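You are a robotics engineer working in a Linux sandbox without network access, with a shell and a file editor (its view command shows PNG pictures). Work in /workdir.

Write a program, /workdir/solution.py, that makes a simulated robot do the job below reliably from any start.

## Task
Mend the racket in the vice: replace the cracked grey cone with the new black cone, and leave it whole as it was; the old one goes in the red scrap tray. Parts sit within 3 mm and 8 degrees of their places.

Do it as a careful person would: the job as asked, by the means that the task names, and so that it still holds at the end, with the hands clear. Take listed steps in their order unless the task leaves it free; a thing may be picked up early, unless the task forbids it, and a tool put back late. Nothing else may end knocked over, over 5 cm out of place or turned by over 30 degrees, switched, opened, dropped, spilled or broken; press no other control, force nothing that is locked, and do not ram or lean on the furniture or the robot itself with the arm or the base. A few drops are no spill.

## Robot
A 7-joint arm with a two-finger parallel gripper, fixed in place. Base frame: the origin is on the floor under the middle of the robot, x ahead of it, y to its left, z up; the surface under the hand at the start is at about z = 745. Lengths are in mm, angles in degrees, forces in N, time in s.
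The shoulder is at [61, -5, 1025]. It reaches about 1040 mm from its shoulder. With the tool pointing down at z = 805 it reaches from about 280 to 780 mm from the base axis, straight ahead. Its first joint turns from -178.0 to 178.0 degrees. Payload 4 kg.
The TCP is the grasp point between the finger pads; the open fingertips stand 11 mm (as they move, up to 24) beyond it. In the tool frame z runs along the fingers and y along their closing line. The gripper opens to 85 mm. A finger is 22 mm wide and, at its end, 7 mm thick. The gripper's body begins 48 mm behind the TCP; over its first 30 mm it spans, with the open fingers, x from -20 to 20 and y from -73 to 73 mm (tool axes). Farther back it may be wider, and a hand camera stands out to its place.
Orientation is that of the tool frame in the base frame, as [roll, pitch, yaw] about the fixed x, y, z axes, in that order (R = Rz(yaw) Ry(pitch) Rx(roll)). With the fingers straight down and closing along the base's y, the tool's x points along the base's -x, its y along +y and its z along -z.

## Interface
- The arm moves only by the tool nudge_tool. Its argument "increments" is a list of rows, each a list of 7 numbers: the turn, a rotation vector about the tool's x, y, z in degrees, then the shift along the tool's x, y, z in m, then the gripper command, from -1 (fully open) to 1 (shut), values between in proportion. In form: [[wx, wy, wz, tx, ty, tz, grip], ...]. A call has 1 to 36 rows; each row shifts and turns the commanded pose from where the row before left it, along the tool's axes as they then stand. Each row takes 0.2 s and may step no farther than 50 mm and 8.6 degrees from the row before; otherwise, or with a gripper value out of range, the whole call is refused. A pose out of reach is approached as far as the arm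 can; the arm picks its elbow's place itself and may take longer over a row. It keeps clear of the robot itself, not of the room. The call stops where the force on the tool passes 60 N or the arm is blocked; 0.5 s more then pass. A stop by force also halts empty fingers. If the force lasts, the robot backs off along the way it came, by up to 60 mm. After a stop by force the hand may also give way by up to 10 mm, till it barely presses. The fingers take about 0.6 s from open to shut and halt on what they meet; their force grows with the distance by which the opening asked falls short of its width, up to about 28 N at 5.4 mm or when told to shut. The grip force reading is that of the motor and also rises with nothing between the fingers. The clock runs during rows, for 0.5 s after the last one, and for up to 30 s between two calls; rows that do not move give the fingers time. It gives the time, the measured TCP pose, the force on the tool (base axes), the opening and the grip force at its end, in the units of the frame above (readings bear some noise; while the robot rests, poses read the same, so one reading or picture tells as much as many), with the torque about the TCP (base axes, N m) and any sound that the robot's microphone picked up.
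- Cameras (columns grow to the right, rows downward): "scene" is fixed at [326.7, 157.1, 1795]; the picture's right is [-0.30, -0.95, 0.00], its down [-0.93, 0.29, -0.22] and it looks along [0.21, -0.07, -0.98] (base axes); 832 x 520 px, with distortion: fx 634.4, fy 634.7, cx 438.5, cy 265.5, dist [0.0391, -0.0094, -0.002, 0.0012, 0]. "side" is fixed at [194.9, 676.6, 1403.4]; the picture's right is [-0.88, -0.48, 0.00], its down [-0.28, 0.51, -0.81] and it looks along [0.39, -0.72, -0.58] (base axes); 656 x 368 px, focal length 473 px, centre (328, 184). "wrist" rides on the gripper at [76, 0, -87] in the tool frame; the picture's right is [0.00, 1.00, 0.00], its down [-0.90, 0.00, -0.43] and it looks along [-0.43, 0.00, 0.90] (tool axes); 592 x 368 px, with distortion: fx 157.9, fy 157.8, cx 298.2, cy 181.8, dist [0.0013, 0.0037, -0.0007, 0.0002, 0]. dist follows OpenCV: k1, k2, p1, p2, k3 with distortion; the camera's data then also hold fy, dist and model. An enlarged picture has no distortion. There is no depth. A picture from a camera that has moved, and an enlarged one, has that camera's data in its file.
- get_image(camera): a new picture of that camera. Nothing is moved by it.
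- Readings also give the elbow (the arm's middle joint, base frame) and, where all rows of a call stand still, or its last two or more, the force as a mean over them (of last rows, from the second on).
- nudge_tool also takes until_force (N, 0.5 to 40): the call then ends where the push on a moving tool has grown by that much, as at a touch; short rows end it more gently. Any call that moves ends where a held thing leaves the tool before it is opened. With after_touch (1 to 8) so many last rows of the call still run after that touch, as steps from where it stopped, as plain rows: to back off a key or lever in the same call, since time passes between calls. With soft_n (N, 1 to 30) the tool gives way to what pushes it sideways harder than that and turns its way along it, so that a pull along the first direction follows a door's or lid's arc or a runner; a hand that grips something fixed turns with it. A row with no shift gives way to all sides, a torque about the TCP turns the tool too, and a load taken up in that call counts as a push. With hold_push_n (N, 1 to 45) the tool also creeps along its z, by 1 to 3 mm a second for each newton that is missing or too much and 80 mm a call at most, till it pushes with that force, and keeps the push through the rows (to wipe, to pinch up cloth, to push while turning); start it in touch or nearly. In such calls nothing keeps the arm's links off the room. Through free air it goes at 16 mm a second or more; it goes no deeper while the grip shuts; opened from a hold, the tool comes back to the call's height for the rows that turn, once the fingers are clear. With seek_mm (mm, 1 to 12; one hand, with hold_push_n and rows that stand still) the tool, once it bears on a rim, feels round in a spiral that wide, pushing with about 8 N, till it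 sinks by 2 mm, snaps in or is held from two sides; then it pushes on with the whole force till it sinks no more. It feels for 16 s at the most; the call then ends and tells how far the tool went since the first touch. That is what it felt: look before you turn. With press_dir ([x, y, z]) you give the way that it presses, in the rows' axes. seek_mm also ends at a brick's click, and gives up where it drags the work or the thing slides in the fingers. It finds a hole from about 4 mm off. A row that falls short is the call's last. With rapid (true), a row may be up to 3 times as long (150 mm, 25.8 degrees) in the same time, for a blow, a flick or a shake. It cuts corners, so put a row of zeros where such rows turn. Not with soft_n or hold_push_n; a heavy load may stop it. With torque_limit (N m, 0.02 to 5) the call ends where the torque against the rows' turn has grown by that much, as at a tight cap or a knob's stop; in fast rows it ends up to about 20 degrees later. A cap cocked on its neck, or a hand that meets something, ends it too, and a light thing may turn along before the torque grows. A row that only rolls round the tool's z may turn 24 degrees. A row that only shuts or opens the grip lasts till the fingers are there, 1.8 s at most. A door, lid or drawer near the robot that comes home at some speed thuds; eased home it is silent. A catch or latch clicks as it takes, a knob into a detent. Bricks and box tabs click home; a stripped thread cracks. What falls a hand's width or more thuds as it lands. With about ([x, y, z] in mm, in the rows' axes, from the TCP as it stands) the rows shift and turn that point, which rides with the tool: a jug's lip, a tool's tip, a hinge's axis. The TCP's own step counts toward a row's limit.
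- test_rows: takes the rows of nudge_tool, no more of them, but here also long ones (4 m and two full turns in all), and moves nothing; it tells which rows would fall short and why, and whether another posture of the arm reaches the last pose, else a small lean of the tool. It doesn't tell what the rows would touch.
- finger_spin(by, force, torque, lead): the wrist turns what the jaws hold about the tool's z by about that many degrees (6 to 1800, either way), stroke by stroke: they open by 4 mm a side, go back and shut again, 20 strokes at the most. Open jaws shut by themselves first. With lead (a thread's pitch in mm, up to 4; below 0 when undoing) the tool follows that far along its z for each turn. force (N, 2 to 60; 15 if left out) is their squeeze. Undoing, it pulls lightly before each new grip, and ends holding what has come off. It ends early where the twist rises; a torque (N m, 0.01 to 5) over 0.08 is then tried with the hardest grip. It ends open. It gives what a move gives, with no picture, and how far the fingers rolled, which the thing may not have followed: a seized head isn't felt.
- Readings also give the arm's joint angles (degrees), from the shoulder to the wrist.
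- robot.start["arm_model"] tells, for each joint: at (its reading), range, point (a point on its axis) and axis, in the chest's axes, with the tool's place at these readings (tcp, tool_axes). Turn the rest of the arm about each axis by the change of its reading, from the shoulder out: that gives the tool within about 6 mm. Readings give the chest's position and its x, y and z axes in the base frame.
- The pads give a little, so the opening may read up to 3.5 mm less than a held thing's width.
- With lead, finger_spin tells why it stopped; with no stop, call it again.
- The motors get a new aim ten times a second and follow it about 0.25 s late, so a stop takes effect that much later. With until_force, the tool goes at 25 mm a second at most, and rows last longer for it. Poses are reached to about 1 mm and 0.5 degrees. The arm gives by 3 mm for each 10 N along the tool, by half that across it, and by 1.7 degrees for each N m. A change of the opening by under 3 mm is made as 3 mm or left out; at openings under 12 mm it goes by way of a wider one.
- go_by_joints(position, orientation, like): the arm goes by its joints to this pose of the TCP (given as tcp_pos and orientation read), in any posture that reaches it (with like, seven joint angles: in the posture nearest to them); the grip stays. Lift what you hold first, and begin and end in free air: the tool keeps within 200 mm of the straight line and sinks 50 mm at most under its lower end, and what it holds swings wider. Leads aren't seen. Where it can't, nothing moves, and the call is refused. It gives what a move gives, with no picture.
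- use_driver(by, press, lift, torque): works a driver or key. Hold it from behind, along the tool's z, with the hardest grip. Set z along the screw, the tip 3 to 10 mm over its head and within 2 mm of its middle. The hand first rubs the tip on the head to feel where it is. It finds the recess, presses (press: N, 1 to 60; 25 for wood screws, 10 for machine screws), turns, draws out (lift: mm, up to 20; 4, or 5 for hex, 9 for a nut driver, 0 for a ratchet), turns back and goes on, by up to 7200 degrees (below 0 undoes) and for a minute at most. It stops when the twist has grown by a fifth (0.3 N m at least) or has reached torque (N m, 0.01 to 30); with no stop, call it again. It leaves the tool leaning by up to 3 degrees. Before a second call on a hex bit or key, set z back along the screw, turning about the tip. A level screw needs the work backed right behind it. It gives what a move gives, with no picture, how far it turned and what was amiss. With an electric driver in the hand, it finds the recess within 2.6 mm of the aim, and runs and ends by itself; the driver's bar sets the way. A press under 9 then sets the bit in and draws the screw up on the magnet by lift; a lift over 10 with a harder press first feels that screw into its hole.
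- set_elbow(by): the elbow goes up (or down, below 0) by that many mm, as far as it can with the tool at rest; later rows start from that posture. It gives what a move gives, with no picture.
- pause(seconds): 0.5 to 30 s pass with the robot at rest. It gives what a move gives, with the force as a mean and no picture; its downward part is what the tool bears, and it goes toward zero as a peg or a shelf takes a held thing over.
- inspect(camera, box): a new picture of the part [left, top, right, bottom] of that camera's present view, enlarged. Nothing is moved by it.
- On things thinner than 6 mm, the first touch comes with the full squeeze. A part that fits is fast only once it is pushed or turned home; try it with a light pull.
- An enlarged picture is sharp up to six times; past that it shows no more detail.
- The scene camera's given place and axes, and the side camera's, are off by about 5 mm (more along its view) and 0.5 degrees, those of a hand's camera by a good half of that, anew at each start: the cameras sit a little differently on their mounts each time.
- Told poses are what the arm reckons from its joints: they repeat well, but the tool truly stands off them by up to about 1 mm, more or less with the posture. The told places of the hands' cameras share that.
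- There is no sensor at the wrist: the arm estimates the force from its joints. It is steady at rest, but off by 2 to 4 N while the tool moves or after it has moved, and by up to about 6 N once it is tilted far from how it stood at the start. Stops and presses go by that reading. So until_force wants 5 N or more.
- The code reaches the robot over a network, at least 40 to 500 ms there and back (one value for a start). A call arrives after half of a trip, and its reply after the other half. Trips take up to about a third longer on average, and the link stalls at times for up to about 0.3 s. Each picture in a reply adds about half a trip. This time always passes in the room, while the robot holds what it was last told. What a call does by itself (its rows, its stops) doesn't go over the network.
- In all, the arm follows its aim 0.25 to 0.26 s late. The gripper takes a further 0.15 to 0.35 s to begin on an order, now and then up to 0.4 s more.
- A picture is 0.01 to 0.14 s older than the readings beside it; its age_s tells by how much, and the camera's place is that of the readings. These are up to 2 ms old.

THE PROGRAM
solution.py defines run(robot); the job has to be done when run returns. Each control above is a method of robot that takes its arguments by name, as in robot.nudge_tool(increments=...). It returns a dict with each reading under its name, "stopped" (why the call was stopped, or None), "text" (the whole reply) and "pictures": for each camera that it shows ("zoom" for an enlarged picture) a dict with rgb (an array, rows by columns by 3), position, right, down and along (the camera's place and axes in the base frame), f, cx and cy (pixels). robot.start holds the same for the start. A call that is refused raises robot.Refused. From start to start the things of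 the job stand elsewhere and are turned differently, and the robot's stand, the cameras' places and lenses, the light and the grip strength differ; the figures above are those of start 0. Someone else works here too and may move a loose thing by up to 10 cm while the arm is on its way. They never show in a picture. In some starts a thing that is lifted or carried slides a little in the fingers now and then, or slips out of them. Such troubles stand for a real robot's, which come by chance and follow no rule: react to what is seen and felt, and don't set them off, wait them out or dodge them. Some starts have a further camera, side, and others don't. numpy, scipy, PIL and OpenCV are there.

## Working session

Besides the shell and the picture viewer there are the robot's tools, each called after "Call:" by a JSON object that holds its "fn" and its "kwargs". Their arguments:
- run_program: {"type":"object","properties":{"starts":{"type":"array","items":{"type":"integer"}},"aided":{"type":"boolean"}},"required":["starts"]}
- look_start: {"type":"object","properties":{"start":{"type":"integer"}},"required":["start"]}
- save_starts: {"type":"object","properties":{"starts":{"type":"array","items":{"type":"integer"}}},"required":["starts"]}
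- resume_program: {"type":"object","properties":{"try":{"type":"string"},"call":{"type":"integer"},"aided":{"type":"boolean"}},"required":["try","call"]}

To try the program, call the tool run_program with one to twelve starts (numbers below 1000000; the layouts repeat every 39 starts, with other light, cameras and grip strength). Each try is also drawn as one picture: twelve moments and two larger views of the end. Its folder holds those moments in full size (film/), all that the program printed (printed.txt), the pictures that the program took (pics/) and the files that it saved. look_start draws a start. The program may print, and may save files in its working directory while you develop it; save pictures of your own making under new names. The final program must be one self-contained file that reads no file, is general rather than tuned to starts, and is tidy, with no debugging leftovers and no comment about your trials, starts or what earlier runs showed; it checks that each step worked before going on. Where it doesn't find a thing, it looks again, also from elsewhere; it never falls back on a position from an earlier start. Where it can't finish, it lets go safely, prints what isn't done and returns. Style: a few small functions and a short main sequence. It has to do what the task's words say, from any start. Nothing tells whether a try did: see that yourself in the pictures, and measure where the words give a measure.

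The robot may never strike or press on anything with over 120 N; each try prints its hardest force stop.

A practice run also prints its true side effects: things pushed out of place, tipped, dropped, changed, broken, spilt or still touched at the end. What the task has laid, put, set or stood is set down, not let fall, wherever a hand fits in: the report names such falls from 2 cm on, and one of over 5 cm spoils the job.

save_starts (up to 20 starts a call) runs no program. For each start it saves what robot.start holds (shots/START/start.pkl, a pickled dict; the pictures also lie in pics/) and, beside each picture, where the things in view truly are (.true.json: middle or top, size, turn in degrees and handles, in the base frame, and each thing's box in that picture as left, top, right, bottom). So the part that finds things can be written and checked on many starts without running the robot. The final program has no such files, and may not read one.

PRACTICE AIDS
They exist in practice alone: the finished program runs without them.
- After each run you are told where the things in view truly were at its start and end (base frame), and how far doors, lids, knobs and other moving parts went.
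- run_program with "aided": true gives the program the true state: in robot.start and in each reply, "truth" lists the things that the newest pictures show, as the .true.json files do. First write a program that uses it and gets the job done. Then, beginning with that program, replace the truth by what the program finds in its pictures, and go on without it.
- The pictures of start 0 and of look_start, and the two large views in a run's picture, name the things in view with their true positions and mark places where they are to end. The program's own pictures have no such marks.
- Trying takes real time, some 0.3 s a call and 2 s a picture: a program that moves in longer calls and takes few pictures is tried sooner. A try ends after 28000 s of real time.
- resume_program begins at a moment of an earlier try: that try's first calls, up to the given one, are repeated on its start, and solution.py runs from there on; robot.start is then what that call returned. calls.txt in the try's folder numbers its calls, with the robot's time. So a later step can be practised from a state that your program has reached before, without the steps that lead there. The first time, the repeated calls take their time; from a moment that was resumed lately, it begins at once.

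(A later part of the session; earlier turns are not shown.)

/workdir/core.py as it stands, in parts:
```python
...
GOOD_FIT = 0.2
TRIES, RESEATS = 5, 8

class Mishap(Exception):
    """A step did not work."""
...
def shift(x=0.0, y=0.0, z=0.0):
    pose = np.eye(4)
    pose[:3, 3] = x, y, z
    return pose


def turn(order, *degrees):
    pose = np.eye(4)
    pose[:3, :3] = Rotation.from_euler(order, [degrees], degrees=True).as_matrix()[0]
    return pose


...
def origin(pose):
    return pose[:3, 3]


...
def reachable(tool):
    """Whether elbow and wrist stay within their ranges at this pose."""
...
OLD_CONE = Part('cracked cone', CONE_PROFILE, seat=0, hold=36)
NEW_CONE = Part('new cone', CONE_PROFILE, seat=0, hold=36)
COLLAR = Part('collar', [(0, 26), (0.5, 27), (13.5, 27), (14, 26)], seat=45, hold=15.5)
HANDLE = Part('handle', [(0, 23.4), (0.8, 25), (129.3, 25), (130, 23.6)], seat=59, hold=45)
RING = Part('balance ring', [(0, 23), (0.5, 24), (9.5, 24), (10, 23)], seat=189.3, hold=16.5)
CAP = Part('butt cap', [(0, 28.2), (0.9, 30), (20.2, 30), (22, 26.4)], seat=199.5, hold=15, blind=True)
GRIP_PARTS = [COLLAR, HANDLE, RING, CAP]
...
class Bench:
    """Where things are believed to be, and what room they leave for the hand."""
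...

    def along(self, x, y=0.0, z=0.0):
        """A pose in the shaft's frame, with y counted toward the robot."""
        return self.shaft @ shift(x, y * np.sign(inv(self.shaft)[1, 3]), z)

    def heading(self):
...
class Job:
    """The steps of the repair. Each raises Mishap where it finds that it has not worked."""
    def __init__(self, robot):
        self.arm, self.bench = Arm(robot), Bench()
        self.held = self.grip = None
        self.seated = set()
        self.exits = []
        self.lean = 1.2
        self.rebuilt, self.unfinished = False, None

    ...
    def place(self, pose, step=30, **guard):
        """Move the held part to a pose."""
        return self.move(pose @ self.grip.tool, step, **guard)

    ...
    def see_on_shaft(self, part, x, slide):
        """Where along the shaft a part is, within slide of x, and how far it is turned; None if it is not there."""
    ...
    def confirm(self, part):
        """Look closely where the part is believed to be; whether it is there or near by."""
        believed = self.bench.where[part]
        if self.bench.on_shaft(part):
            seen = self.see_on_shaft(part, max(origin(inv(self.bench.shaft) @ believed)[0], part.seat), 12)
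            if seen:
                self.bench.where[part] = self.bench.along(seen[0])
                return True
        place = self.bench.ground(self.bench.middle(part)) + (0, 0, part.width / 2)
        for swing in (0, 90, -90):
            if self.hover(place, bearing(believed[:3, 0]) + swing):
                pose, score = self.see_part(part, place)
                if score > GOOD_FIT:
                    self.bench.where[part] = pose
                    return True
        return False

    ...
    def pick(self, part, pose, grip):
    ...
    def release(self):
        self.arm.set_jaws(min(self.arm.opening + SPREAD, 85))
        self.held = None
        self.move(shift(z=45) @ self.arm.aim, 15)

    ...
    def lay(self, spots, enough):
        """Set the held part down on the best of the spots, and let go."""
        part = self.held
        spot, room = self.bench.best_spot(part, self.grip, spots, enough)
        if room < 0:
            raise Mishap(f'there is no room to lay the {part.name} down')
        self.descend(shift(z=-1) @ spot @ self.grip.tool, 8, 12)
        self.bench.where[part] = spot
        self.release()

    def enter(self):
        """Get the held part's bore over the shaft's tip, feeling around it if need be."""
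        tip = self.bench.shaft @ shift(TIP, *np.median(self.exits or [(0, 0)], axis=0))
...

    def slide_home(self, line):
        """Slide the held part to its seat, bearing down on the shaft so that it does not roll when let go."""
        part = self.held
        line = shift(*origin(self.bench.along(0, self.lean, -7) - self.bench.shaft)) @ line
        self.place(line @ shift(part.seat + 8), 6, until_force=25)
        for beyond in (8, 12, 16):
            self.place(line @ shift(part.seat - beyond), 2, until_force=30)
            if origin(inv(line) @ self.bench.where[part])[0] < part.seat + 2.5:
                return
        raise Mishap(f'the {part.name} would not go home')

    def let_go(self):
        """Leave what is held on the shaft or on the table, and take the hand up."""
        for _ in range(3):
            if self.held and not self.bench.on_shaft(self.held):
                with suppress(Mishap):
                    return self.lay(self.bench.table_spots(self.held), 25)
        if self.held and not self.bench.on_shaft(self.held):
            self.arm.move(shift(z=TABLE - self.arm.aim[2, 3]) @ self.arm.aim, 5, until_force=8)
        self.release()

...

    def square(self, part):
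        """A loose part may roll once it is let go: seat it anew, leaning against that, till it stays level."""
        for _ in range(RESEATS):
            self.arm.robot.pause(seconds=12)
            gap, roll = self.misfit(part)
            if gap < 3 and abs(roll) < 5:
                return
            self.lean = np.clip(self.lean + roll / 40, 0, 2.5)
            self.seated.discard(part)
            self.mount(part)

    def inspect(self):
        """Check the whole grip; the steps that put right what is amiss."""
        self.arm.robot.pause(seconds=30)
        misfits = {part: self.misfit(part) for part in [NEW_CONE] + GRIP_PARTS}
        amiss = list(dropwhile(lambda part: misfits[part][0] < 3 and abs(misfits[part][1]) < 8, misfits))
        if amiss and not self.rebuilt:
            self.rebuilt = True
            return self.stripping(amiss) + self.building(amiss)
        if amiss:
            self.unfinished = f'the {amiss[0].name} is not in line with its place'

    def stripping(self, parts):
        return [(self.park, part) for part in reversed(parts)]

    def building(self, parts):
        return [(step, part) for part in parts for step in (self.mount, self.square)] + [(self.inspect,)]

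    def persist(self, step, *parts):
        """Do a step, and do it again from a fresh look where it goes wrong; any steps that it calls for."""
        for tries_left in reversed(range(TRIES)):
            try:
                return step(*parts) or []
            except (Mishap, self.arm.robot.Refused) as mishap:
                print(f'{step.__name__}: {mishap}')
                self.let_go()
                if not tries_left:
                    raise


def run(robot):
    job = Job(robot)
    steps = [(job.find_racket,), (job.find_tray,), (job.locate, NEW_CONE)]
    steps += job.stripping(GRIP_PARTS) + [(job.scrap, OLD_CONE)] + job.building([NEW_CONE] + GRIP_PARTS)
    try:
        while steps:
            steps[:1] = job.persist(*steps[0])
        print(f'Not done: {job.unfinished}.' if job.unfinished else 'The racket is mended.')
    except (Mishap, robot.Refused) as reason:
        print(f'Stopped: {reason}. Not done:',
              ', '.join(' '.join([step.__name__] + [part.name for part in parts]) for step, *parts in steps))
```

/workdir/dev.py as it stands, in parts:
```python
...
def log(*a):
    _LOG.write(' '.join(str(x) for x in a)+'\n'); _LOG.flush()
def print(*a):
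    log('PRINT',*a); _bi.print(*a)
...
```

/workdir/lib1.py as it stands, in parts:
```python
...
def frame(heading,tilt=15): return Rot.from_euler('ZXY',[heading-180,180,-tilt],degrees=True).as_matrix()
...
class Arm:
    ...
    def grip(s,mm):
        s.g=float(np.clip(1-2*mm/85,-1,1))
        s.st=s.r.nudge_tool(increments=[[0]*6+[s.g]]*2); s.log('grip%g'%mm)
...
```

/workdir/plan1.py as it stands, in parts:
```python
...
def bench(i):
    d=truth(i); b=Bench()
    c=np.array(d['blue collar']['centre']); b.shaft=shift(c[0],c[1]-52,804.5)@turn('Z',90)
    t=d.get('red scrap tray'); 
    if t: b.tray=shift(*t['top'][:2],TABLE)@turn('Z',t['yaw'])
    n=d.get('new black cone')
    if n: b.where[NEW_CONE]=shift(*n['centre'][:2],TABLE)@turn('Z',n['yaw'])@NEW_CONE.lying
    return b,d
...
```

Call:
{"fn": "run_program", "kwargs": {"starts": [25,28,34,89]}}

```text
start 25: the program ran to its end; ended at 1539 s after 643 calls; force stops 0; side effects: none; picture: runs/034_start25/film.png
truly, at the start (base frame, mm): new black cone middle [418.0, -38.0, 758.0], turned 61.0 degrees; blue collar middle [646.0, 12.0, 804.0], turned -90.0 degrees; orange racket handle middle [646.0, 85.0, 804.0], turned 90.0 degrees; balance ring middle [646.0, 155.0, 804.0], turned -90.0 degrees; white butt cap middle [646.0, 171.0, 805.0], turned -90.0 degrees; cracked grey cone middle [646.0, -17.0, 804.0], turned -90.0 degrees; red scrap tray top [664.0, 220.0, 749.0], turned 11.0 degrees; red scrap tray middle [664.0, 220.0, 759.0], turned 11.0 degrees
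truly, at the end (base frame, mm): new black cone middle [646.0, -17.0, 804.0], turned -180.0 degrees; blue collar middle [646.0, 12.0, 804.0], turned -180.0 degrees; orange racket handle middle [646.0, 84.0, 804.0], turned -180.0 degrees; balance ring middle [646.0, 154.0, 804.0], turned -180.0 degrees; white butt cap middle [646.0, 171.0, 805.0], turned 0.0 degrees; cracked grey cone middle [655.0, 225.0, 761.0], turned -54.0 degrees; red scrap tray top [664.0, 220.0, 749.0], turned 11.0 degrees; red scrap tray middle [664.0, 220.0, 759.0], turned 11.0 degrees; handle leaflet middle [891.0, 120.0, 878.0], turned -88.0 degrees

cone A4 B12 C12 D14 E12 E9 D14 C14 B15 A12 
collar A13 B10 C15 D12 E13 E10 D11 C15 B12 A12 
handle A1 B11 C9 D12 E12 E12 D12 C12 B13 A11 
ring A2 B2 C6 D11 E12 E9 D11 C8 B10 A6 
END 1.0/10; 0.6/9; 1.1/10; 0.7/9; 0.5/-2; The racket is mended.

start 28: the program ran to its end; ended at 1421 s after 633 calls; force stops 0; side effects: none; picture: runs/034_start28/film.png
truly, at the start (base frame, mm): new black cone middle [398.0, -100.0, 758.0], turned 78.0 degrees; blue collar middle [596.0, 12.0, 804.0], turned -90.0 degrees; orange racket handle middle [596.0, 85.0, 804.0], turned 90.0 degrees; balance ring middle [596.0, 155.0, 804.0], turned -90.0 degrees; white butt cap middle [596.0, 171.0, 805.0], turned -90.0 degrees; cracked grey cone middle [596.0, -17.0, 804.0], turned -90.0 degrees; red scrap tray top [487.0, 44.0, 749.0], turned -162.0 degrees; red scrap tray middle [487.0, 44.0, 759.0], turned -162.0 degrees; handle leaflet middle [794.0, -41.0, 878.0], turned -94.0 degrees
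truly, at the end (base frame, mm): new black cone middle [596.0, -17.0, 804.0], turned -180.0 degrees; blue collar middle [596.0, 12.0, 804.0], turned -180.0 degrees; orange racket handle middle [596.0, 84.0, 804.0], turned 180.0 degrees; balance ring middle [596.0, 154.0, 804.0], turned -180.0 degrees; white butt cap middle [596.0, 171.0, 805.0], turned 0.0 degrees; cracked grey cone middle [488.0, 41.0, 761.0], turned 108.0 degrees; red scrap tray top [487.0, 44.0, 749.0], turned -162.0 degrees; red scrap tray middle [487.0, 44.0, 759.0], turned -162.0 degrees; handle leaflet middle [794.0, -41.0, 878.0], turned -94.0 degrees

cone A4 B5 C4 D4 E3 E2 D3 C5 B5 A5 
collar A11 B16 C12 D12 E10 E13 D16 C12 B12 A13 
handle A9 B12 C15 D17 E15 E15 D15 C18 B-23 A-20 
ring A9 B12 C8 D11 E11 E5 D9 C8 B8 A9 
END 0.4/15; 0.4/15; 0.3/-16; 0.6/9; 0.3/-1; The racket is mended.

start 34: the program ran to its end; ended at 1350 s after 647 calls; force stops 0; side effects: none; picture: runs/034_start34/film.png
truly, at the start (base frame, mm): new black cone middle [487.0, -110.0, 758.0], turned 102.0 degrees; blue collar middle [596.0, 62.0, 804.0], turned -90.0 degrees; orange racket handle middle [596.0, 135.0, 804.0], turned 90.0 degrees; balance ring middle [596.0, 205.0, 804.0], turned -90.0 degrees; white butt cap middle [596.0, 221.0, 805.0], turned -90.0 degrees; cracked grey cone middle [596.0, 33.0, 804.0], turned -90.0 degrees; red scrap tray top [442.0, 49.0, 749.0], turned -143.0 degrees; red scrap tray middle [442.0, 49.0, 759.0], turned -143.0 degrees; handle leaflet middle [802.0, 38.0, 878.0], turned -94.0 degrees
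truly, at the end (base frame, mm): new black cone middle [596.0, 33.0, 804.0], turned -180.0 degrees; blue collar middle [596.0, 62.0, 804.0], turned -180.0 degrees; orange racket handle middle [596.0, 134.0, 804.0], turned 0.0 degrees; balance ring middle [596.0, 204.0, 804.0], turned -180.0 degrees; white butt cap middle [596.0, 221.0, 805.0], turned -1.0 degrees; cracked grey cone middle [445.0, 47.0, 761.0], turned 126.0 degrees; red scrap tray top [442.0, 49.0, 749.0], turned -143.0 degrees; red scrap tray middle [442.0, 49.0, 759.0], turned -143.0 degrees; handle leaflet middle [802.0, 38.0, 878.0], turned -94.0 degrees

cone A6 B6 C5 D4 E6 E3 D4 C4 B3 A2 
collar A7 B9 C13 D3 E10 E11 D-5 C6 B6 A2 
handle A-1 B-1 C1 D-1 E3 E2 D-6 C-5 B-7 A-10 
ring A5 B-1 C6 D8 E8 E8 D12 C9 B5 A2 
END 0.1/3; 1.2/12; 1.3/-10; 0.5/9; 1.2/-1; The racket is mended.

start 89: the program ran to its end; ended at 1429 s after 639 calls; force stops 0; side effects: none; picture: runs/034_start89/film.png
truly, at the start (base frame, mm): new black cone middle [546.0, -43.0, 758.0], turned 57.0 degrees; blue collar middle [696.0, 12.0, 804.0], turned -90.0 degrees; orange racket handle middle [696.0, 84.0, 804.0], turned 90.0 degrees; balance ring middle [696.0, 154.0, 804.0], turned -90.0 degrees; white butt cap middle [696.0, 171.0, 805.0], turned -90.0 degrees; cracked grey cone middle [696.0, -17.0, 804.0], turned -90.0 degrees; red scrap tray top [678.0, 133.0, 749.0], turned 68.0 degrees; red scrap tray middle [678.0, 133.0, 759.0], turned 68.0 degrees
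truly, at the end (base frame, mm): new black cone middle [696.0, -18.0, 804.0], turned 0.0 degrees; blue collar middle [696.0, 12.0, 804.0], turned -180.0 degrees; orange racket handle middle [696.0, 84.0, 804.0], turned 0.0 degrees; balance ring middle [696.0, 154.0, 804.0], turned 180.0 degrees; white butt cap middle [696.0, 171.0, 805.0], turned -179.0 degrees; cracked grey cone middle [662.0, 120.0, 761.0], turned 161.0 degrees; red scrap tray top [678.0, 133.0, 749.0], turned 68.0 degrees; red scrap tray middle [678.0, 133.0, 759.0], turned 68.0 degrees; handle leaflet middle [873.0, 125.0, 878.0], turned -87.0 degrees

cone A-4 B-7 C-14 D-13 E-14 E-12 D-14 C-14 B-15 A-17 
collar A14 B14 C14 D12 E0 E1 D-2 C12 B12 A7 
handle A-0 B-0 C-0 D1 E-1 E-2 D-5 C-6 B-9 A-9 
ring A-9 B8 C-6 D-4 E-6 E3 D6 C-10 B2 A2 
END 0.7/12; 0.1/11; 0.6/-15; 0.8/5; 0.4/1; The racket is mended.
```

```bash
cd /workdir; for s in 28 89; do grep "jaws 0" runs/034_start$s/log.txt | tail -41 | awk '{printf "%s ", $4}'; echo; done; python3 - <<'E'
from core import *
for x in (596,646,696):
  for y in (-40,60):
    b=Bench(); b.shaft=shift(x,y,804.5)@turn('Z',90)
    print(x,y,[[a for a in range(-24,25,2) if reachable(b.along(p.seat)@turn('X',a)@p.grip.tool) and reachable(shift(z=45)@b.along(p.seat)@turn('X',a)@p.grip.tool)][-1] for p in (NEW_CONE,COLLAR,HANDLE,RING)])
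E
```

```text
25.4 25.4 25.4 25.4 25.4 25.4 25.4 25.0 25.4 25.0 26.9 28.1 28.5 28.1 28.1 27.7 28.1 28.5 28.1 28.1 25.4 25.7 26.1 26.5 26.5 26.1 26.5 26.5 26.5 26.9 24.2 24.2 24.2 24.2 24.2 24.2 24.2 24.2 24.2 24.2 30.0 
25.2 25.2 25.6 26.5 26.7 26.7 26.7 26.5 26.7 26.7 26.7 28.4 28.8 28.4 28.0 26.7 26.7 27.2 28.4 28.0 24.8 24.8 25.2 24.8 24.8 25.2 25.2 26.0 26.0 26.0 23.9 24.8 23.9 25.2 23.9 23.9 23.9 23.9 23.9 23.9 30.0 
596 -40 [24, 24, 24, 24]
596 60 [24, 24, 24, 24]
646 -40 [22, 22, 24, 24]
646 60 [24, 24, 24, 20]
696 -40 [12, 14, 14, 12]
696 60 [14, 14, 12, 10]
```

```bash
cd /workdir; python3 - <<'E'
s=open('core.py').read()
old=s[s.index("    def slide_home(self, line):"):s.index("    def let_go(self):")]
new='''    def slide_home(self, line):
        """Slide the held part to its seat, and bear down on the shaft so that it does not drop when let go."""
        part = self.held
        self.place(line @ shift(part.seat + 17), 6, until_force=25)
        line = shift(*origin(self.bench.along(0, 1.1, -6) - self.bench.shaft)) @ line
        self.place(line @ shift(part.seat + 8), 2)
        for beyond in (8, 12, 16):
            self.place(line @ shift(part.seat - beyond), 2, until_force=30)
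            if origin(inv(line) @ self.bench.where[part])[0] < part.seat + 2.5:
                return
        raise Mishap(f'the {part.name} would not go home')

'''
s=s.replace(old,new)
s=s.replace("self.bench.where[part] = self.bench.along(seen[0])","self.bench.where[part] = self.bench.along(seen[0]) @ turn('X', np.clip(seen[1], -12, 12))")
s=s.replace("            self.lean = np.clip(self.lean + roll / 40, 0, 2.5)\n","").replace("        self.lean = 1.2\n","")
s=s.replace("abs(roll) < 5:","abs(roll) < 4.5:")
open('core.py','w').write(s)
E
cat > devx.py <<'E'

_omf=Job.misfit
def misfit(self,part):
    g,r=_omf(self,part); _bi.print('%s%.0f'%('!' if g>=3 else '',r),end=' '); log('  misfit',part.name,'%.1f %.1f'%(g,r)); return g,r
Job.misfit=misfit
_osq=Job.square
def square(self,part):
    _bi.print(part.name.split()[-1],end=' '); _osq(self,part)
Job.square=square
_oin=Job.inspect
def inspect(self):
    _bi.print('END',end=' '); self.rebuilt=True; return _oin(self)
Job.inspect=inspect
E
cat core.py dev.py devx.py > solution.py
```

```text
(no output)
```

Call:
{"fn": "run_program", "kwargs": {"starts": [22,25,28,34,37,89]}}

```text
start 22: the program ran to its end; ended at 505 s after 242 calls; force stops 0; side effects: none; picture: runs/035_start22/film.png
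truly, at the start (base frame, mm): new black cone middle [452.0, -51.0, 758.0], turned 79.0 degrees; blue collar middle [596.0, 112.0, 804.0], turned -90.0 degrees; orange racket handle middle [596.0, 185.0, 804.0], turned 90.0 degrees; balance ring middle [596.0, 255.0, 804.0], turned -90.0 degrees; white butt cap middle [596.0, 271.0, 805.0], turned -90.0 degrees; cracked grey cone middle [596.0, 83.0, 804.0], turned -90.0 degrees; red scrap tray top [472.0, 91.0, 749.0], turned -151.0 degrees; red scrap tray middle [472.0, 91.0, 759.0], turned -151.0 degrees
truly, at the end (base frame, mm): new black cone middle [596.0, 83.0, 804.0], turned -180.0 degrees; blue collar middle [596.0, 112.0, 804.0], turned -180.0 degrees; orange racket handle middle [596.0, 184.0, 804.0], turned -180.0 degrees; balance ring middle [596.0, 254.0, 804.0], turned -180.0 degrees; white butt cap middle [596.0, 271.0, 805.0], turned -172.0 degrees; cracked grey cone middle [473.0, 91.0, 761.0], turned 108.0 degrees; red scrap tray top [472.0, 91.0, 749.0], turned -151.0 degrees; handle leaflet middle [801.0, 267.0, 878.0], turned -95.0 degrees; red scrap tray middle [472.0, 91.0, 759.0], turned -151.0 degrees
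cone 5 2 collar 1 handle 5 3 ring 5 0 cap -0 END 7 13 4 2 -0 Not done: the collar is not in line with its place.

start 25: the program ran to its end; ended at 528 s after 224 calls; force stops 0; side effects: none; picture: runs/035_start25/film.png
truly, at the start (base frame, mm): new black cone middle [418.0, -38.0, 758.0], turned 61.0 degrees; blue collar middle [646.0, 12.0, 804.0], turned -90.0 degrees; orange racket handle middle [646.0, 85.0, 804.0], turned 90.0 degrees; balance ring middle [646.0, 155.0, 804.0], turned -90.0 degrees; white butt cap middle [646.0, 171.0, 805.0], turned -90.0 degrees; cracked grey cone middle [646.0, -17.0, 804.0], turned -90.0 degrees; red scrap tray top [664.0, 220.0, 749.0], turned 11.0 degrees; red scrap tray middle [664.0, 220.0, 759.0], turned 11.0 degrees
truly, at the end (base frame, mm): new black cone middle [646.0, -17.0, 804.0], turned 180.0 degrees; blue collar middle [646.0, 12.0, 804.0], turned -180.0 degrees; orange racket handle middle [646.0, 84.0, 804.0], turned 0.0 degrees; balance ring middle [646.0, 154.0, 804.0], turned -180.0 degrees; white butt cap middle [646.0, 171.0, 805.0], turned -1.0 degrees; cracked grey cone middle [657.0, 223.0, 761.0], turned -53.0 degrees; red scrap tray top [664.0, 220.0, 749.0], turned 11.0 degrees; red scrap tray middle [664.0, 220.0, 759.0], turned 11.0 degrees; handle leaflet middle [891.0, 120.0, 878.0], turned -88.0 degrees
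cone 4 collar 14 2 handle -1 ring 0 cap -1 END 8 10 -1 1 -1 Not done: the new cone is not in line with its place.

start 28: the program ran to its end; ended at 645 s after 291 calls; force stops 0; side effects: none; picture: runs/035_start28/film.png
truly, at the start (base frame, mm): new black cone middle [398.0, -100.0, 758.0], turned 78.0 degrees; blue collar middle [596.0, 12.0, 804.0], turned -90.0 degrees; orange racket handle middle [596.0, 85.0, 804.0], turned 90.0 degrees; balance ring middle [596.0, 155.0, 804.0], turned -90.0 degrees; white butt cap middle [596.0, 171.0, 805.0], turned -90.0 degrees; cracked grey cone middle [596.0, -17.0, 804.0], turned -90.0 degrees; red scrap tray top [487.0, 44.0, 749.0], turned -162.0 degrees; red scrap tray middle [487.0, 44.0, 759.0], turned -162.0 degrees; handle leaflet middle [794.0, -41.0, 878.0], turned -94.0 degrees
truly, at the end (base frame, mm): new black cone middle [596.0, -17.0, 805.0], turned -179.0 degrees; blue collar middle [596.0, 12.0, 804.0], turned -180.0 degrees; orange racket handle middle [596.0, 84.0, 804.0], turned 0.0 degrees; balance ring middle [596.0, 155.0, 804.0], turned 0.0 degrees; white butt cap middle [596.0, 171.0, 805.0], turned 0.0 degrees; cracked grey cone middle [489.0, 43.0, 761.0], turned 108.0 degrees; red scrap tray top [487.0, 44.0, 749.0], turned -162.0 degrees; red scrap tray middle [487.0, 44.0, 759.0], turned -162.0 degrees; handle leaflet middle [794.0, -41.0, 878.0], turned -94.0 degrees
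cone 4 collar 4 handle 9 5 -1 ring 7 6 5 8 10 -2 cap -1 END 2 5 -5 -3 -1 The racket is mended.

start 34: the program ran to its end; ended at 700 s after 341 calls; force stops 0; side effects: none; picture: runs/035_start34/film.png
truly, at the start (base frame, mm): new black cone middle [487.0, -110.0, 758.0], turned 102.0 degrees; blue collar middle [596.0, 62.0, 804.0], turned -90.0 degrees; orange racket handle middle [596.0, 135.0, 804.0], turned 90.0 degrees; balance ring middle [596.0, 205.0, 804.0], turned -90.0 degrees; white butt cap middle [596.0, 221.0, 805.0], turned -90.0 degrees; cracked grey cone middle [596.0, 33.0, 804.0], turned -90.0 degrees; red scrap tray top [442.0, 49.0, 749.0], turned -143.0 degrees; red scrap tray middle [442.0, 49.0, 759.0], turned -143.0 degrees; handle leaflet middle [802.0, 38.0, 878.0], turned -94.0 degrees
truly, at the end (base frame, mm): new black cone middle [596.0, 33.0, 804.0], turned -180.0 degrees; blue collar middle [596.0, 62.0, 804.0], turned -180.0 degrees; orange racket handle middle [596.0, 134.0, 804.0], turned -180.0 degrees; balance ring middle [596.0, 204.0, 804.0], turned -180.0 degrees; white butt cap middle [596.0, 221.0, 805.0], turned -4.0 degrees; cracked grey cone middle [445.0, 47.0, 761.0], turned 126.0 degrees; red scrap tray top [442.0, 49.0, 749.0], turned -143.0 degrees; red scrap tray middle [442.0, 49.0, 759.0], turned -143.0 degrees; handle leaflet middle [802.0, 38.0, 878.0], turned -94.0 degrees
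cone 6 3 collar 12 6 6 8 6 7 6 7 handle 0 ring 5 -0 cap -0 END 6 14 6 2 -0 Not done: the collar is not in line with its place.

start 37: the program ran to its end; ended at 826 s after 325 calls; force stops 0; side effects: none; picture: runs/035_start37/film.png
truly, at the start (base frame, mm): new black cone middle [545.0, -95.0, 758.0], turned 62.0 degrees; blue collar middle [696.0, 112.0, 804.0], turned -90.0 degrees; orange racket handle middle [696.0, 185.0, 804.0], turned 90.0 degrees; balance ring middle [696.0, 255.0, 804.0], turned -90.0 degrees; white butt cap middle [696.0, 271.0, 805.0], turned -90.0 degrees; cracked grey cone middle [696.0, 83.0, 804.0], turned -90.0 degrees; red scrap tray top [687.0, 337.0, 749.0], turned -83.0 degrees
truly, at the end (base frame, mm): new black cone middle [696.0, 83.0, 804.0], turned -180.0 degrees; blue collar middle [696.0, 112.0, 805.0], turned -180.0 degrees; orange racket handle middle [696.0, 184.0, 804.0], turned 0.0 degrees; balance ring middle [696.0, 254.0, 804.0], turned 0.0 degrees; white butt cap middle [696.0, 271.0, 805.0], turned -1.0 degrees; cracked grey cone middle [686.0, 345.0, 761.0], turned 0.0 degrees; red scrap tray top [687.0, 337.0, 749.0], turned -83.0 degrees; red scrap tray middle [687.0, 337.0, 759.0], turned -83.0 degrees; handle leaflet middle [874.0, 248.0, 878.0], turned -87.0 degrees
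cone 6 2 collar 12 6 13 12 6 12 1 handle -4 ring -4 cap -1 END 9 6 -4 -4 -1 Not done: the new cone is not in line with its place.

start 89: the program ran to its end; ended at 508 s after 231 calls; force stops 0; side effects: none; picture: runs/035_start89/film.png
truly, at the start (base frame, mm): new black cone middle [546.0, -43.0, 758.0], turned 57.0 degrees; blue collar middle [696.0, 12.0, 804.0], turned -90.0 degrees; orange racket handle middle [696.0, 84.0, 804.0], turned 90.0 degrees; balance ring middle [696.0, 154.0, 804.0], turned -90.0 degrees; white butt cap middle [696.0, 171.0, 805.0], turned -90.0 degrees; cracked grey cone middle [696.0, -17.0, 804.0], turned -90.0 degrees; red scrap tray top [678.0, 133.0, 749.0], turned 68.0 degrees; red scrap tray middle [678.0, 133.0, 759.0], turned 68.0 degrees
truly, at the end (base frame, mm): new black cone middle [696.0, -17.0, 804.0], turned 0.0 degrees; blue collar middle [696.0, 12.0, 805.0], turned 0.0 degrees; orange racket handle middle [696.0, 84.0, 804.0], turned 0.0 degrees; balance ring middle [696.0, 154.0, 804.0], turned 0.0 degrees; white butt cap middle [696.0, 171.0, 805.0], turned -179.0 degrees; cracked grey cone middle [664.0, 120.0, 761.0], turned 162.0 degrees; red scrap tray top [678.0, 133.0, 749.0], turned 68.0 degrees; red scrap tray middle [678.0, 133.0, 759.0], turned 68.0 degrees; handle leaflet middle [873.0, 125.0, 878.0], turned -87.0 degrees
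cone -1 collar 1 handle -0 ring -5 -8 -4 cap 1 END -3 0 -2 -9 1 Not done: the balance ring is not in line with its place.
```

```bash
cd /workdir; cat > devx.py <<'E'

def trial(job,part,path):
    b=job.bench
    x,r0=job.see_on_shaft(part,part.seat,4) or (part.seat,0)
    job.pick(part,b.along(part.seat)@turn('X',np.clip(r0,-20,12)),part.grip)
    for y,z,a in path: job.place(b.along(part.seat,y,z)@turn('X',a),2)
    job.release(); b.where[part]=b.along(part.seat); job.arm.robot.pause(seconds=8)
    return r0,job.misfit(part)[1]
def experiment(job):
    for part in (OLD_CONE,COLLAR,HANDLE,RING):
        _bi.print('\n'+part.name.split()[-1],end=' ')
        for name,a in (('a',0),('a',-5),('a',-10),('a',-15),('b',-6),('b',-12),('b',-18)):
            path=[(-2,-1,a),(0,-4,a)]+([(0.8,-4.5,0)] if name=='b' else [])
            _bi.print('%s%d:%.0f'%(name,a,trial(job,part,path)[1]),end='  ')
    _bi.print('\nEND',*['%.0f'%job.misfit(p)[1] for p in (OLD_CONE,COLLAR,HANDLE,RING)])
def _run(robot):
    job=Job(robot)
    for step in [(job.find_racket,),(job.find_tray,),(job.locate,NEW_CONE),(job.park,CAP)]: job.persist(*step)
    experiment(job)
E
cat core.py dev.py devx.py > solution.py
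```

```text
(no output)
```

Call:
{"fn": "run_program", "kwargs": {"starts": [25,28,89]}}

```text
start 25: the program ran to its end; ended at 793 s after 394 calls; force stops 0; side effects: none; picture: runs/036_start25/film.png
truly, at the start (base frame, mm): new black cone middle [418.0, -38.0, 758.0], turned 61.0 degrees; blue collar middle [646.0, 12.0, 804.0], turned -90.0 degrees; orange racket handle middle [646.0, 85.0, 804.0], turned 90.0 degrees; balance ring middle [646.0, 155.0, 804.0], turned -90.0 degrees; white butt cap middle [646.0, 171.0, 805.0], turned -90.0 degrees; cracked grey cone middle [646.0, -17.0, 804.0], turned -90.0 degrees; red scrap tray top [664.0, 220.0, 749.0], turned 11.0 degrees; red scrap tray middle [664.0, 220.0, 759.0], turned 11.0 degrees
truly, at the end (base frame, mm): new black cone middle [418.0, -38.0, 758.0], turned 61.0 degrees; blue collar middle [646.0, 16.0, 804.0], turned -180.0 degrees; orange racket handle middle [646.0, 92.0, 804.0], turned -180.0 degrees; balance ring middle [646.0, 162.0, 804.0], turned 0.0 degrees; white butt cap middle [512.0, 189.0, 760.0], turned -90.0 degrees; cracked grey cone middle [646.0, -16.0, 804.0], turned -180.0 degrees; red scrap tray top [664.0, 220.0, 749.0], turned 11.0 degrees; red scrap tray middle [664.0, 220.0, 759.0], turned 11.0 degrees; handle leaflet middle [891.0, 120.0, 878.0], turned -88.0 degrees

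cone a0:5  a-5:-1  a-10:-11  a-15:-12  b-6:2  b-12:2  b-18:2  
collar a0:5  a-5:9  a-10:-6  a-15:-12  b-6:-2  b-12:6  b-18:9  
handle a0:-3  a-5:4  a-10:-11  a-15:-15  b-6:8  b-12:-4  b-18:11  
ring a0:-7  a-5:-6  a-10:-8  a-15:-12  b-6:-11  b-12:-15  b-18:-20  
END 6 12 14 -20

start 28: the program ran to its end; ended at 739 s after 393 calls; force stops 0; side effects: none; picture: runs/036_start28/film.png
truly, at the start (base frame, mm): new black cone middle [398.0, -100.0, 758.0], turned 78.0 degrees; blue collar middle [596.0, 12.0, 804.0], turned -90.0 degrees; orange racket handle middle [596.0, 85.0, 804.0], turned 90.0 degrees; balance ring middle [596.0, 155.0, 804.0], turned -90.0 degrees; white butt cap middle [596.0, 171.0, 805.0], turned -90.0 degrees; cracked grey cone middle [596.0, -17.0, 804.0], turned -90.0 degrees; red scrap tray top [487.0, 44.0, 749.0], turned -162.0 degrees; red scrap tray middle [487.0, 44.0, 759.0], turned -162.0 degrees; handle leaflet middle [794.0, -41.0, 878.0], turned -94.0 degrees
truly, at the end (base frame, mm): new black cone middle [398.0, -100.0, 758.0], turned 78.0 degrees; blue collar middle [596.0, 15.0, 804.0], turned -180.0 degrees; orange racket handle middle [596.0, 91.0, 804.0], turned 0.0 degrees; balance ring middle [596.0, 161.0, 804.0], turned 0.0 degrees; white butt cap middle [496.0, 259.0, 760.0], turned -90.0 degrees; cracked grey cone middle [596.0, -17.0, 804.0], turned -180.0 degrees; red scrap tray top [487.0, 44.0, 749.0], turned -162.0 degrees; red scrap tray middle [487.0, 44.0, 759.0], turned -162.0 degrees; handle leaflet middle [794.0, -41.0, 878.0], turned -94.0 degrees

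cone a0:4  a-5:-2  a-10:-6  a-15:-14  b-6:2  b-12:4  b-18:5  
collar a0:13  a-5:-7  a-10:-7  a-15:-12  b-6:12  b-12:11  b-18:-1  
handle a0:7  a-5:-1  a-10:-17  a-15:-14  b-6:8  b-12:8  b-18:-3  
ring a0:-2  a-5:-6  a-10:-8  a-15:-12  b-6:-4  b-12:-6  b-18:-8  
END 14 6 -12 -9

start 89: the program ran to its end; ended at 722 s after 392 calls; force stops 0; side effects: none; picture: runs/036_start89/film.png
truly, at the start (base frame, mm): new black cone middle [546.0, -43.0, 758.0], turned 57.0 degrees; blue collar middle [696.0, 12.0, 804.0], turned -90.0 degrees; orange racket handle middle [696.0, 84.0, 804.0], turned 90.0 degrees; balance ring middle [696.0, 154.0, 804.0], turned -90.0 degrees; white butt cap middle [696.0, 171.0, 805.0], turned -90.0 degrees; cracked grey cone middle [696.0, -17.0, 804.0], turned -90.0 degrees; red scrap tray top [678.0, 133.0, 749.0], turned 68.0 degrees; red scrap tray middle [678.0, 133.0, 759.0], turned 68.0 degrees
truly, at the end (base frame, mm): new black cone middle [546.0, -43.0, 758.0], turned 57.0 degrees; blue collar middle [696.0, 12.0, 804.0], turned -180.0 degrees; orange racket handle middle [696.0, 85.0, 804.0], turned 0.0 degrees; balance ring middle [696.0, 160.0, 804.0], turned -180.0 degrees; white butt cap middle [561.0, 224.0, 760.0], turned -90.0 degrees; cracked grey cone middle [696.0, -17.0, 804.0], turned -180.0 degrees; red scrap tray top [678.0, 133.0, 749.0], turned 68.0 degrees; red scrap tray middle [678.0, 133.0, 759.0], turned 68.0 degrees; handle leaflet middle [873.0, 125.0, 878.0], turned -87.0 degrees

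cone a0:2  a-5:1  a-10:-8  a-15:-12  b-6:-7  b-12:4  b-18:4  
collar a0:8  a-5:-2  a-10:-11  a-15:-12  b-6:-11  b-12:-0  b-18:-0  
handle a0:12  a-5:-3  a-10:-6  a-15:-11  b-6:1  b-12:-3  b-18:-1  
ring a0:8  a-5:-4  a-10:-5  a-15:-11  b-6:2  b-12:0  b-18:11  
END 6 10 -7 6
```

```bash
cd /workdir; python3 - <<'E'
s=open('core.py').read()
old=s[s.index("    def slide_home(self, line):"):s.index("    def let_go(self):")]
new='''    def slide_home(self, line):
        """Slide the held part along a line till it meets the one before it."""
        part = self.held
        self.place(line @ shift(part.seat + 8), 6, until_force=25)
        for beyond in (6, 10, 14):
            self.place(line @ shift(part.seat - beyond), 2, until_force=30)
            if origin(inv(line) @ self.bench.where[part])[0] < part.seat + 2.5:
                return self.settle(line)
        raise Mishap(f'the {part.name} would not go home')

    def settle(self, line):
        """Rest the held part on one side of its bore, turned against the way it rolls from there when let go."""
        seat = line @ shift(self.held.seat - 2) @ turn('X', -4 * self.bench.side())
        for y, z in ((-2, -1), (0, -4)):
            self.place(shift(*origin(self.bench.along(0, y, z) - self.bench.shaft)) @ seat, 2)

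'''
s=s.replace(old,new)
s=s.replace('''    def along(self, x, y=0.0, z=0.0):
        """A pose in the shaft's frame, with y counted toward the robot."""
        return self.shaft @ shift(x, y * np.sign(inv(self.shaft)[1, 3]), z)
''','''    def side(self):
        """The sign of the robot's side in the shaft's frame."""
        return np.sign(inv(self.shaft)[1, 3])

    def along(self, x, y=0.0, z=0.0):
        """A pose in the shaft's frame, with y counted toward the robot."""
        return self.shaft @ shift(x, y * self.side(), z)
''')
old=s[s.index("    def square(self, part):"):s.index("    def persist(")]
new='''    def square(self, part):
        """Turn a seated part till its flats stay level."""
        for _ in range(TRIES):
            self.arm.robot.pause(seconds=8)
            roll = self.misfit(part)[1]
            if abs(roll) < 4:
                return
            self.pick(part, self.bench.along(part.seat) @ turn('X', np.clip(roll, -12, 12)), part.grip)
            self.settle(self.bench.shaft)
            self.leave_seated()

    def inspect(self):
        """Check the whole grip once it has stopped rocking; the steps that put right what is amiss."""
        self.arm.robot.pause(seconds=20)
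        parts = [NEW_CONE] + GRIP_PARTS
        gaps, rolls = np.abs([self.misfit(part) for part in parts]).T
        self.amiss = [part for part, gap, roll in zip(parts, gaps, rolls) if gap > 3 or roll > 7]
        self.checks += 1
        if not self.amiss or self.checks == CHECKS:
            return []
        first = self.amiss[0] if gaps.max() > 3 else self.amiss[-1]
        if gaps.max() > 3 or first in (RING, CAP):
            redo = parts[parts.index(first):] if gaps.max() > 3 else [CAP]
            return self.stripping(redo) + self.building(redo)
        return [(self.square, part) for part in self.amiss] + [(self.inspect,)]

    def stripping(self, parts):
        return [(self.park, part) for part in reversed(parts)]

    def building(self, parts):
        """Steps that mount these last parts; the cap will keep the fingers from the ring."""
        return [(self.mount, part) for part in parts[:-1]] + [(self.square, RING), (self.mount, CAP), (self.inspect,)]

'''
s=s.replace(old,new)
s=s.replace('''        self.release()
        self.bench.where[part] = self.bench.along(part.seat)
        self.seated.add(part)
''','''        self.leave_seated()
''')
s=s.replace('''    def let_go(self):''','''    def leave_seated(self):
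        part = self.held
        self.release()
        self.bench.where[part] = self.bench.along(part.seat)
        self.seated.add(part)

    def let_go(self):''')
s=s.replace("TRIES, RESEATS = 5, 8","TRIES, CHECKS = 5, 8")
s=s.replace("self.rebuilt, self.unfinished = False, None","self.checks, self.amiss = 0, []")
s=s.replace("""print(f'Not done: {job.unfinished}.' if job.unfinished else 'The racket is mended.')""","""crooked = ', '.join(part.name for part in job.amiss)
        print(f'Not done: setting straight the {crooked}.' if crooked else 'The racket is mended.')""")
open('core.py','w').write(s)
E
cat > devx.py <<'E'

_omf=Job.misfit
def misfit(self,part):
    g,r=_omf(self,part); _bi.print('%s%.0f'%('!' if g>=3 else '',r),end=' '); log('  misfit',part.name,'%.1f %.1f'%(g,r)); return g,r
Job.misfit=misfit
_osq=Job.square
def square(self,part):
    _bi.print(part.name.split()[-1],end=' '); _osq(self,part)
Job.square=square
_oin=Job.inspect
def inspect(self):
    _bi.print('[',end=''); r=_oin(self); _bi.print(']',end=' '); return r
Job.inspect=inspect
E
cat core.py dev.py devx.py > solution.py
```

```text
(no output)
```

Call:
{"fn": "run_program", "kwargs": {"starts": [22,25,28,34,37,89]}}

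```text
start 22: the program ran to its end; ended at 394 s after 217 calls; force stops 0; side effects: none; picture: runs/037_start22/film.png
truly, at the start (base frame, mm): new black cone middle [452.0, -51.0, 758.0], turned 79.0 degrees; blue collar middle [596.0, 112.0, 804.0], turned -90.0 degrees; orange racket handle middle [596.0, 185.0, 804.0], turned 90.0 degrees; balance ring middle [596.0, 255.0, 804.0], turned -90.0 degrees; white butt cap middle [596.0, 271.0, 805.0], turned -90.0 degrees; cracked grey cone middle [596.0, 83.0, 804.0], turned -90.0 degrees; red scrap tray top [472.0, 91.0, 749.0], turned -151.0 degrees; red scrap tray middle [472.0, 91.0, 759.0], turned -151.0 degrees
truly, at the end (base frame, mm): new black cone middle [596.0, 83.0, 804.0], turned 0.0 degrees; blue collar middle [596.0, 112.0, 804.0], turned -180.0 degrees; orange racket handle middle [596.0, 184.0, 804.0], turned 0.0 degrees; balance ring middle [596.0, 254.0, 804.0], turned 0.0 degrees; white butt cap middle [596.0, 271.0, 805.0], turned -1.0 degrees; cracked grey cone middle [474.0, 90.0, 761.0], turned 126.0 degrees; red scrap tray top [472.0, 91.0, 749.0], turned -151.0 degrees; handle leaflet middle [801.0, 267.0, 878.0], turned -95.0 degrees; red scrap tray middle [472.0, 91.0, 759.0], turned -151.0 degrees
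ring 5 5 1 [-5 5 -5 -5 -1 ] The racket is mended.

start 25: the program ran to its end; ended at 1136 s after 533 calls; force stops 0; side effects: none; picture: runs/037_start25/film.png
truly, at the start (base frame, mm): new black cone middle [418.0, -38.0, 758.0], turned 61.0 degrees; blue collar middle [646.0, 12.0, 804.0], turned -90.0 degrees; orange racket handle middle [646.0, 85.0, 804.0], turned 90.0 degrees; balance ring middle [646.0, 155.0, 804.0], turned -90.0 degrees; white butt cap middle [646.0, 171.0, 805.0], turned -90.0 degrees; cracked grey cone middle [646.0, -17.0, 804.0], turned -90.0 degrees; red scrap tray top [664.0, 220.0, 749.0], turned 11.0 degrees; red scrap tray middle [664.0, 220.0, 759.0], turned 11.0 degrees
truly, at the end (base frame, mm): new black cone middle [646.0, -17.0, 804.0], turned -180.0 degrees; blue collar middle [646.0, 12.0, 804.0], turned -180.0 degrees; orange racket handle middle [646.0, 84.0, 804.0], turned 0.0 degrees; balance ring middle [646.0, 154.0, 804.0], turned 0.0 degrees; white butt cap middle [605.0, 241.0, 760.0], turned 19.0 degrees; cracked grey cone middle [660.0, 237.0, 763.0], turned -168.0 degrees; red scrap tray top [639.0, 234.0, 749.0], turned 3.0 degrees; red scrap tray middle [639.0, 234.0, 759.0], turned 3.0 degrees; handle leaflet middle [891.0, 120.0, 878.0], turned -88.0 degrees
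ring -5 5 -5 5 -2 [-11 -14 -15 2 -1 ] cone -11 -6 -6 -6 -9 collar -6 2 handle -11 -3 [-11 -1 -1 11 !0 ] park: the fingers missed the butt cap
ring -2 mount: the hand met something on its way down
mount: the hand met something on its way down
mount: the hand met something on its way down
mount: the hand met something on its way down
mount: the hand met something on its way down
Stopped: the hand met something on its way down. Not done: mount butt cap, inspect

start 28: the program ran to its end; ended at 360 s after 193 calls; force stops 0; side effects: none; picture: runs/037_start28/film.png
truly, at the start (base frame, mm): new black cone middle [398.0, -100.0, 758.0], turned 78.0 degrees; blue collar middle [596.0, 12.0, 804.0], turned -90.0 degrees; orange racket handle middle [596.0, 85.0, 804.0], turned 90.0 degrees; balance ring middle [596.0, 155.0, 804.0], turned -90.0 degrees; white butt cap middle [596.0, 171.0, 805.0], turned -90.0 degrees; cracked grey cone middle [596.0, -17.0, 804.0], turned -90.0 degrees; red scrap tray top [487.0, 44.0, 749.0], turned -162.0 degrees; red scrap tray middle [487.0, 44.0, 759.0], turned -162.0 degrees; handle leaflet middle [794.0, -41.0, 878.0], turned -94.0 degrees
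truly, at the end (base frame, mm): new black cone middle [596.0, -17.0, 804.0], turned -180.0 degrees; blue collar middle [596.0, 12.0, 804.0], turned -180.0 degrees; orange racket handle middle [596.0, 84.0, 804.0], turned -180.0 degrees; balance ring middle [596.0, 154.0, 804.0], turned 0.0 degrees; white butt cap middle [596.0, 171.0, 805.0], turned -179.0 degrees; cracked grey cone middle [489.0, 44.0, 763.0], turned -162.0 degrees; red scrap tray top [487.0, 44.0, 749.0], turned -162.0 degrees; red scrap tray middle [487.0, 44.0, 759.0], turned -162.0 degrees; handle leaflet middle [794.0, -41.0, 878.0], turned -94.0 degrees
ring -2 [4 2 0 -6 0 ] The racket is mended.

start 34: the program ran to its end; ended at 353 s after 204 calls; force stops 0; side effects: none; picture: runs/037_start34/film.png
truly, at the start (base frame, mm): new black cone middle [487.0, -110.0, 758.0], turned 102.0 degrees; blue collar middle [596.0, 62.0, 804.0], turned -90.0 degrees; orange racket handle middle [596.0, 135.0, 804.0], turned 90.0 degrees; balance ring middle [596.0, 205.0, 804.0], turned -90.0 degrees; white butt cap middle [596.0, 221.0, 805.0], turned -90.0 degrees; cracked grey cone middle [596.0, 33.0, 804.0], turned -90.0 degrees; red scrap tray top [442.0, 49.0, 749.0], turned -143.0 degrees; red scrap tray middle [442.0, 49.0, 759.0], turned -143.0 degrees; handle leaflet middle [802.0, 38.0, 878.0], turned -94.0 degrees
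truly, at the end (base frame, mm): new black cone middle [596.0, 33.0, 804.0], turned -180.0 degrees; blue collar middle [596.0, 62.0, 804.0], turned 0.0 degrees; orange racket handle middle [596.0, 134.0, 804.0], turned 0.0 degrees; balance ring middle [596.0, 204.0, 804.0], turned 0.0 degrees; white butt cap middle [596.0, 221.0, 805.0], turned -1.0 degrees; cracked grey cone middle [444.0, 47.0, 761.0], turned 126.0 degrees; red scrap tray top [442.0, 49.0, 749.0], turned -143.0 degrees; red scrap tray middle [442.0, 49.0, 759.0], turned -143.0 degrees; handle leaflet middle [802.0, 38.0, 878.0], turned -94.0 degrees
ring 2 [-5 -5 -4 -1 -1 ] The racket is mended.

start 37: the program ran to its end; ended at 1546 s after 648 calls; force stops 0; side effects: none; picture: runs/037_start37/film.png
truly, at the start (base frame, mm): new black cone middle [545.0, -95.0, 758.0], turned 62.0 degrees; blue collar middle [696.0, 112.0, 804.0], turned -90.0 degrees; orange racket handle middle [696.0, 185.0, 804.0], turned 90.0 degrees; balance ring middle [696.0, 255.0, 804.0], turned -90.0 degrees; white butt cap middle [696.0, 271.0, 805.0], turned -90.0 degrees; cracked grey cone middle [696.0, 83.0, 804.0], turned -90.0 degrees; red scrap tray top [687.0, 337.0, 749.0], turned -83.0 degrees
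truly, at the end (base frame, mm): new black cone middle [696.0, 83.0, 804.0], turned 0.0 degrees; blue collar middle [696.0, 112.0, 804.0], turned 0.0 degrees; orange racket handle middle [696.0, 185.0, 804.0], turned -180.0 degrees; balance ring middle [696.0, 255.0, 804.0], turned -180.0 degrees; white butt cap middle [696.0, 271.0, 805.0], turned 0.0 degrees; cracked grey cone middle [686.0, 344.0, 763.0], turned -90.0 degrees; red scrap tray top [687.0, 337.0, 749.0], turned -83.0 degrees; red scrap tray middle [687.0, 337.0, 759.0], turned -83.0 degrees; handle leaflet middle [874.0, 248.0, 878.0], turned -87.0 degrees
ring -4 -4 5 -4 -4 [-8 -17 -6 -7 -1 ] cone -9 -2 collar -17 -7 -1 [-1 -4 -10 -9 -1 ] ring -10 -4 8 2 [-1 -13 -12 4 -1 ] collar -13 -2 handle -7 -1 [13 8 1 11 -1 ] ring 11 -0 [13 12 -0 7 -1 ] ring 8 1 [13 12 -0 -4 -2 ] cone 13 -4 -1 collar -11 -1 [-2 -2 12 10 -2 ] ring 10 0 [-2 -7 12 3 -2 ] Not done: setting straight the collar, handle.

start 89: the program ran to its end; ended at 600 s after 300 calls; force stops 0; side effects: none; picture: runs/037_start89/film.png
truly, at the start (base frame, mm): new black cone middle [546.0, -43.0, 758.0], turned 57.0 degrees; blue collar middle [696.0, 12.0, 804.0], turned -90.0 degrees; orange racket handle middle [696.0, 84.0, 804.0], turned 90.0 degrees; balance ring middle [696.0, 154.0, 804.0], turned -90.0 degrees; white butt cap middle [696.0, 171.0, 805.0], turned -90.0 degrees; cracked grey cone middle [696.0, -17.0, 804.0], turned -90.0 degrees; red scrap tray top [678.0, 133.0, 749.0], turned 68.0 degrees; red scrap tray middle [678.0, 133.0, 759.0], turned 68.0 degrees
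truly, at the end (base frame, mm): new black cone middle [696.0, -18.0, 804.0], turned 0.0 degrees; blue collar middle [696.0, 12.0, 804.0], turned -180.0 degrees; orange racket handle middle [696.0, 84.0, 804.0], turned 180.0 degrees; balance ring middle [696.0, 154.0, 804.0], turned 0.0 degrees; white butt cap middle [696.0, 171.0, 805.0], turned 0.0 degrees; cracked grey cone middle [664.0, 120.0, 761.0], turned 162.0 degrees; red scrap tray top [678.0, 133.0, 749.0], turned 68.0 degrees; red scrap tray middle [678.0, 133.0, 759.0], turned 68.0 degrees; handle leaflet middle [873.0, 125.0, 878.0], turned -87.0 degrees
ring -1 [-4 -12 -8 6 -1 ] collar -11 2 handle -8 0 [-3 6 6 9 -1 ] ring 10 -5 -1 [-4 1 4 -5 -2 ] The racket is mended.
```

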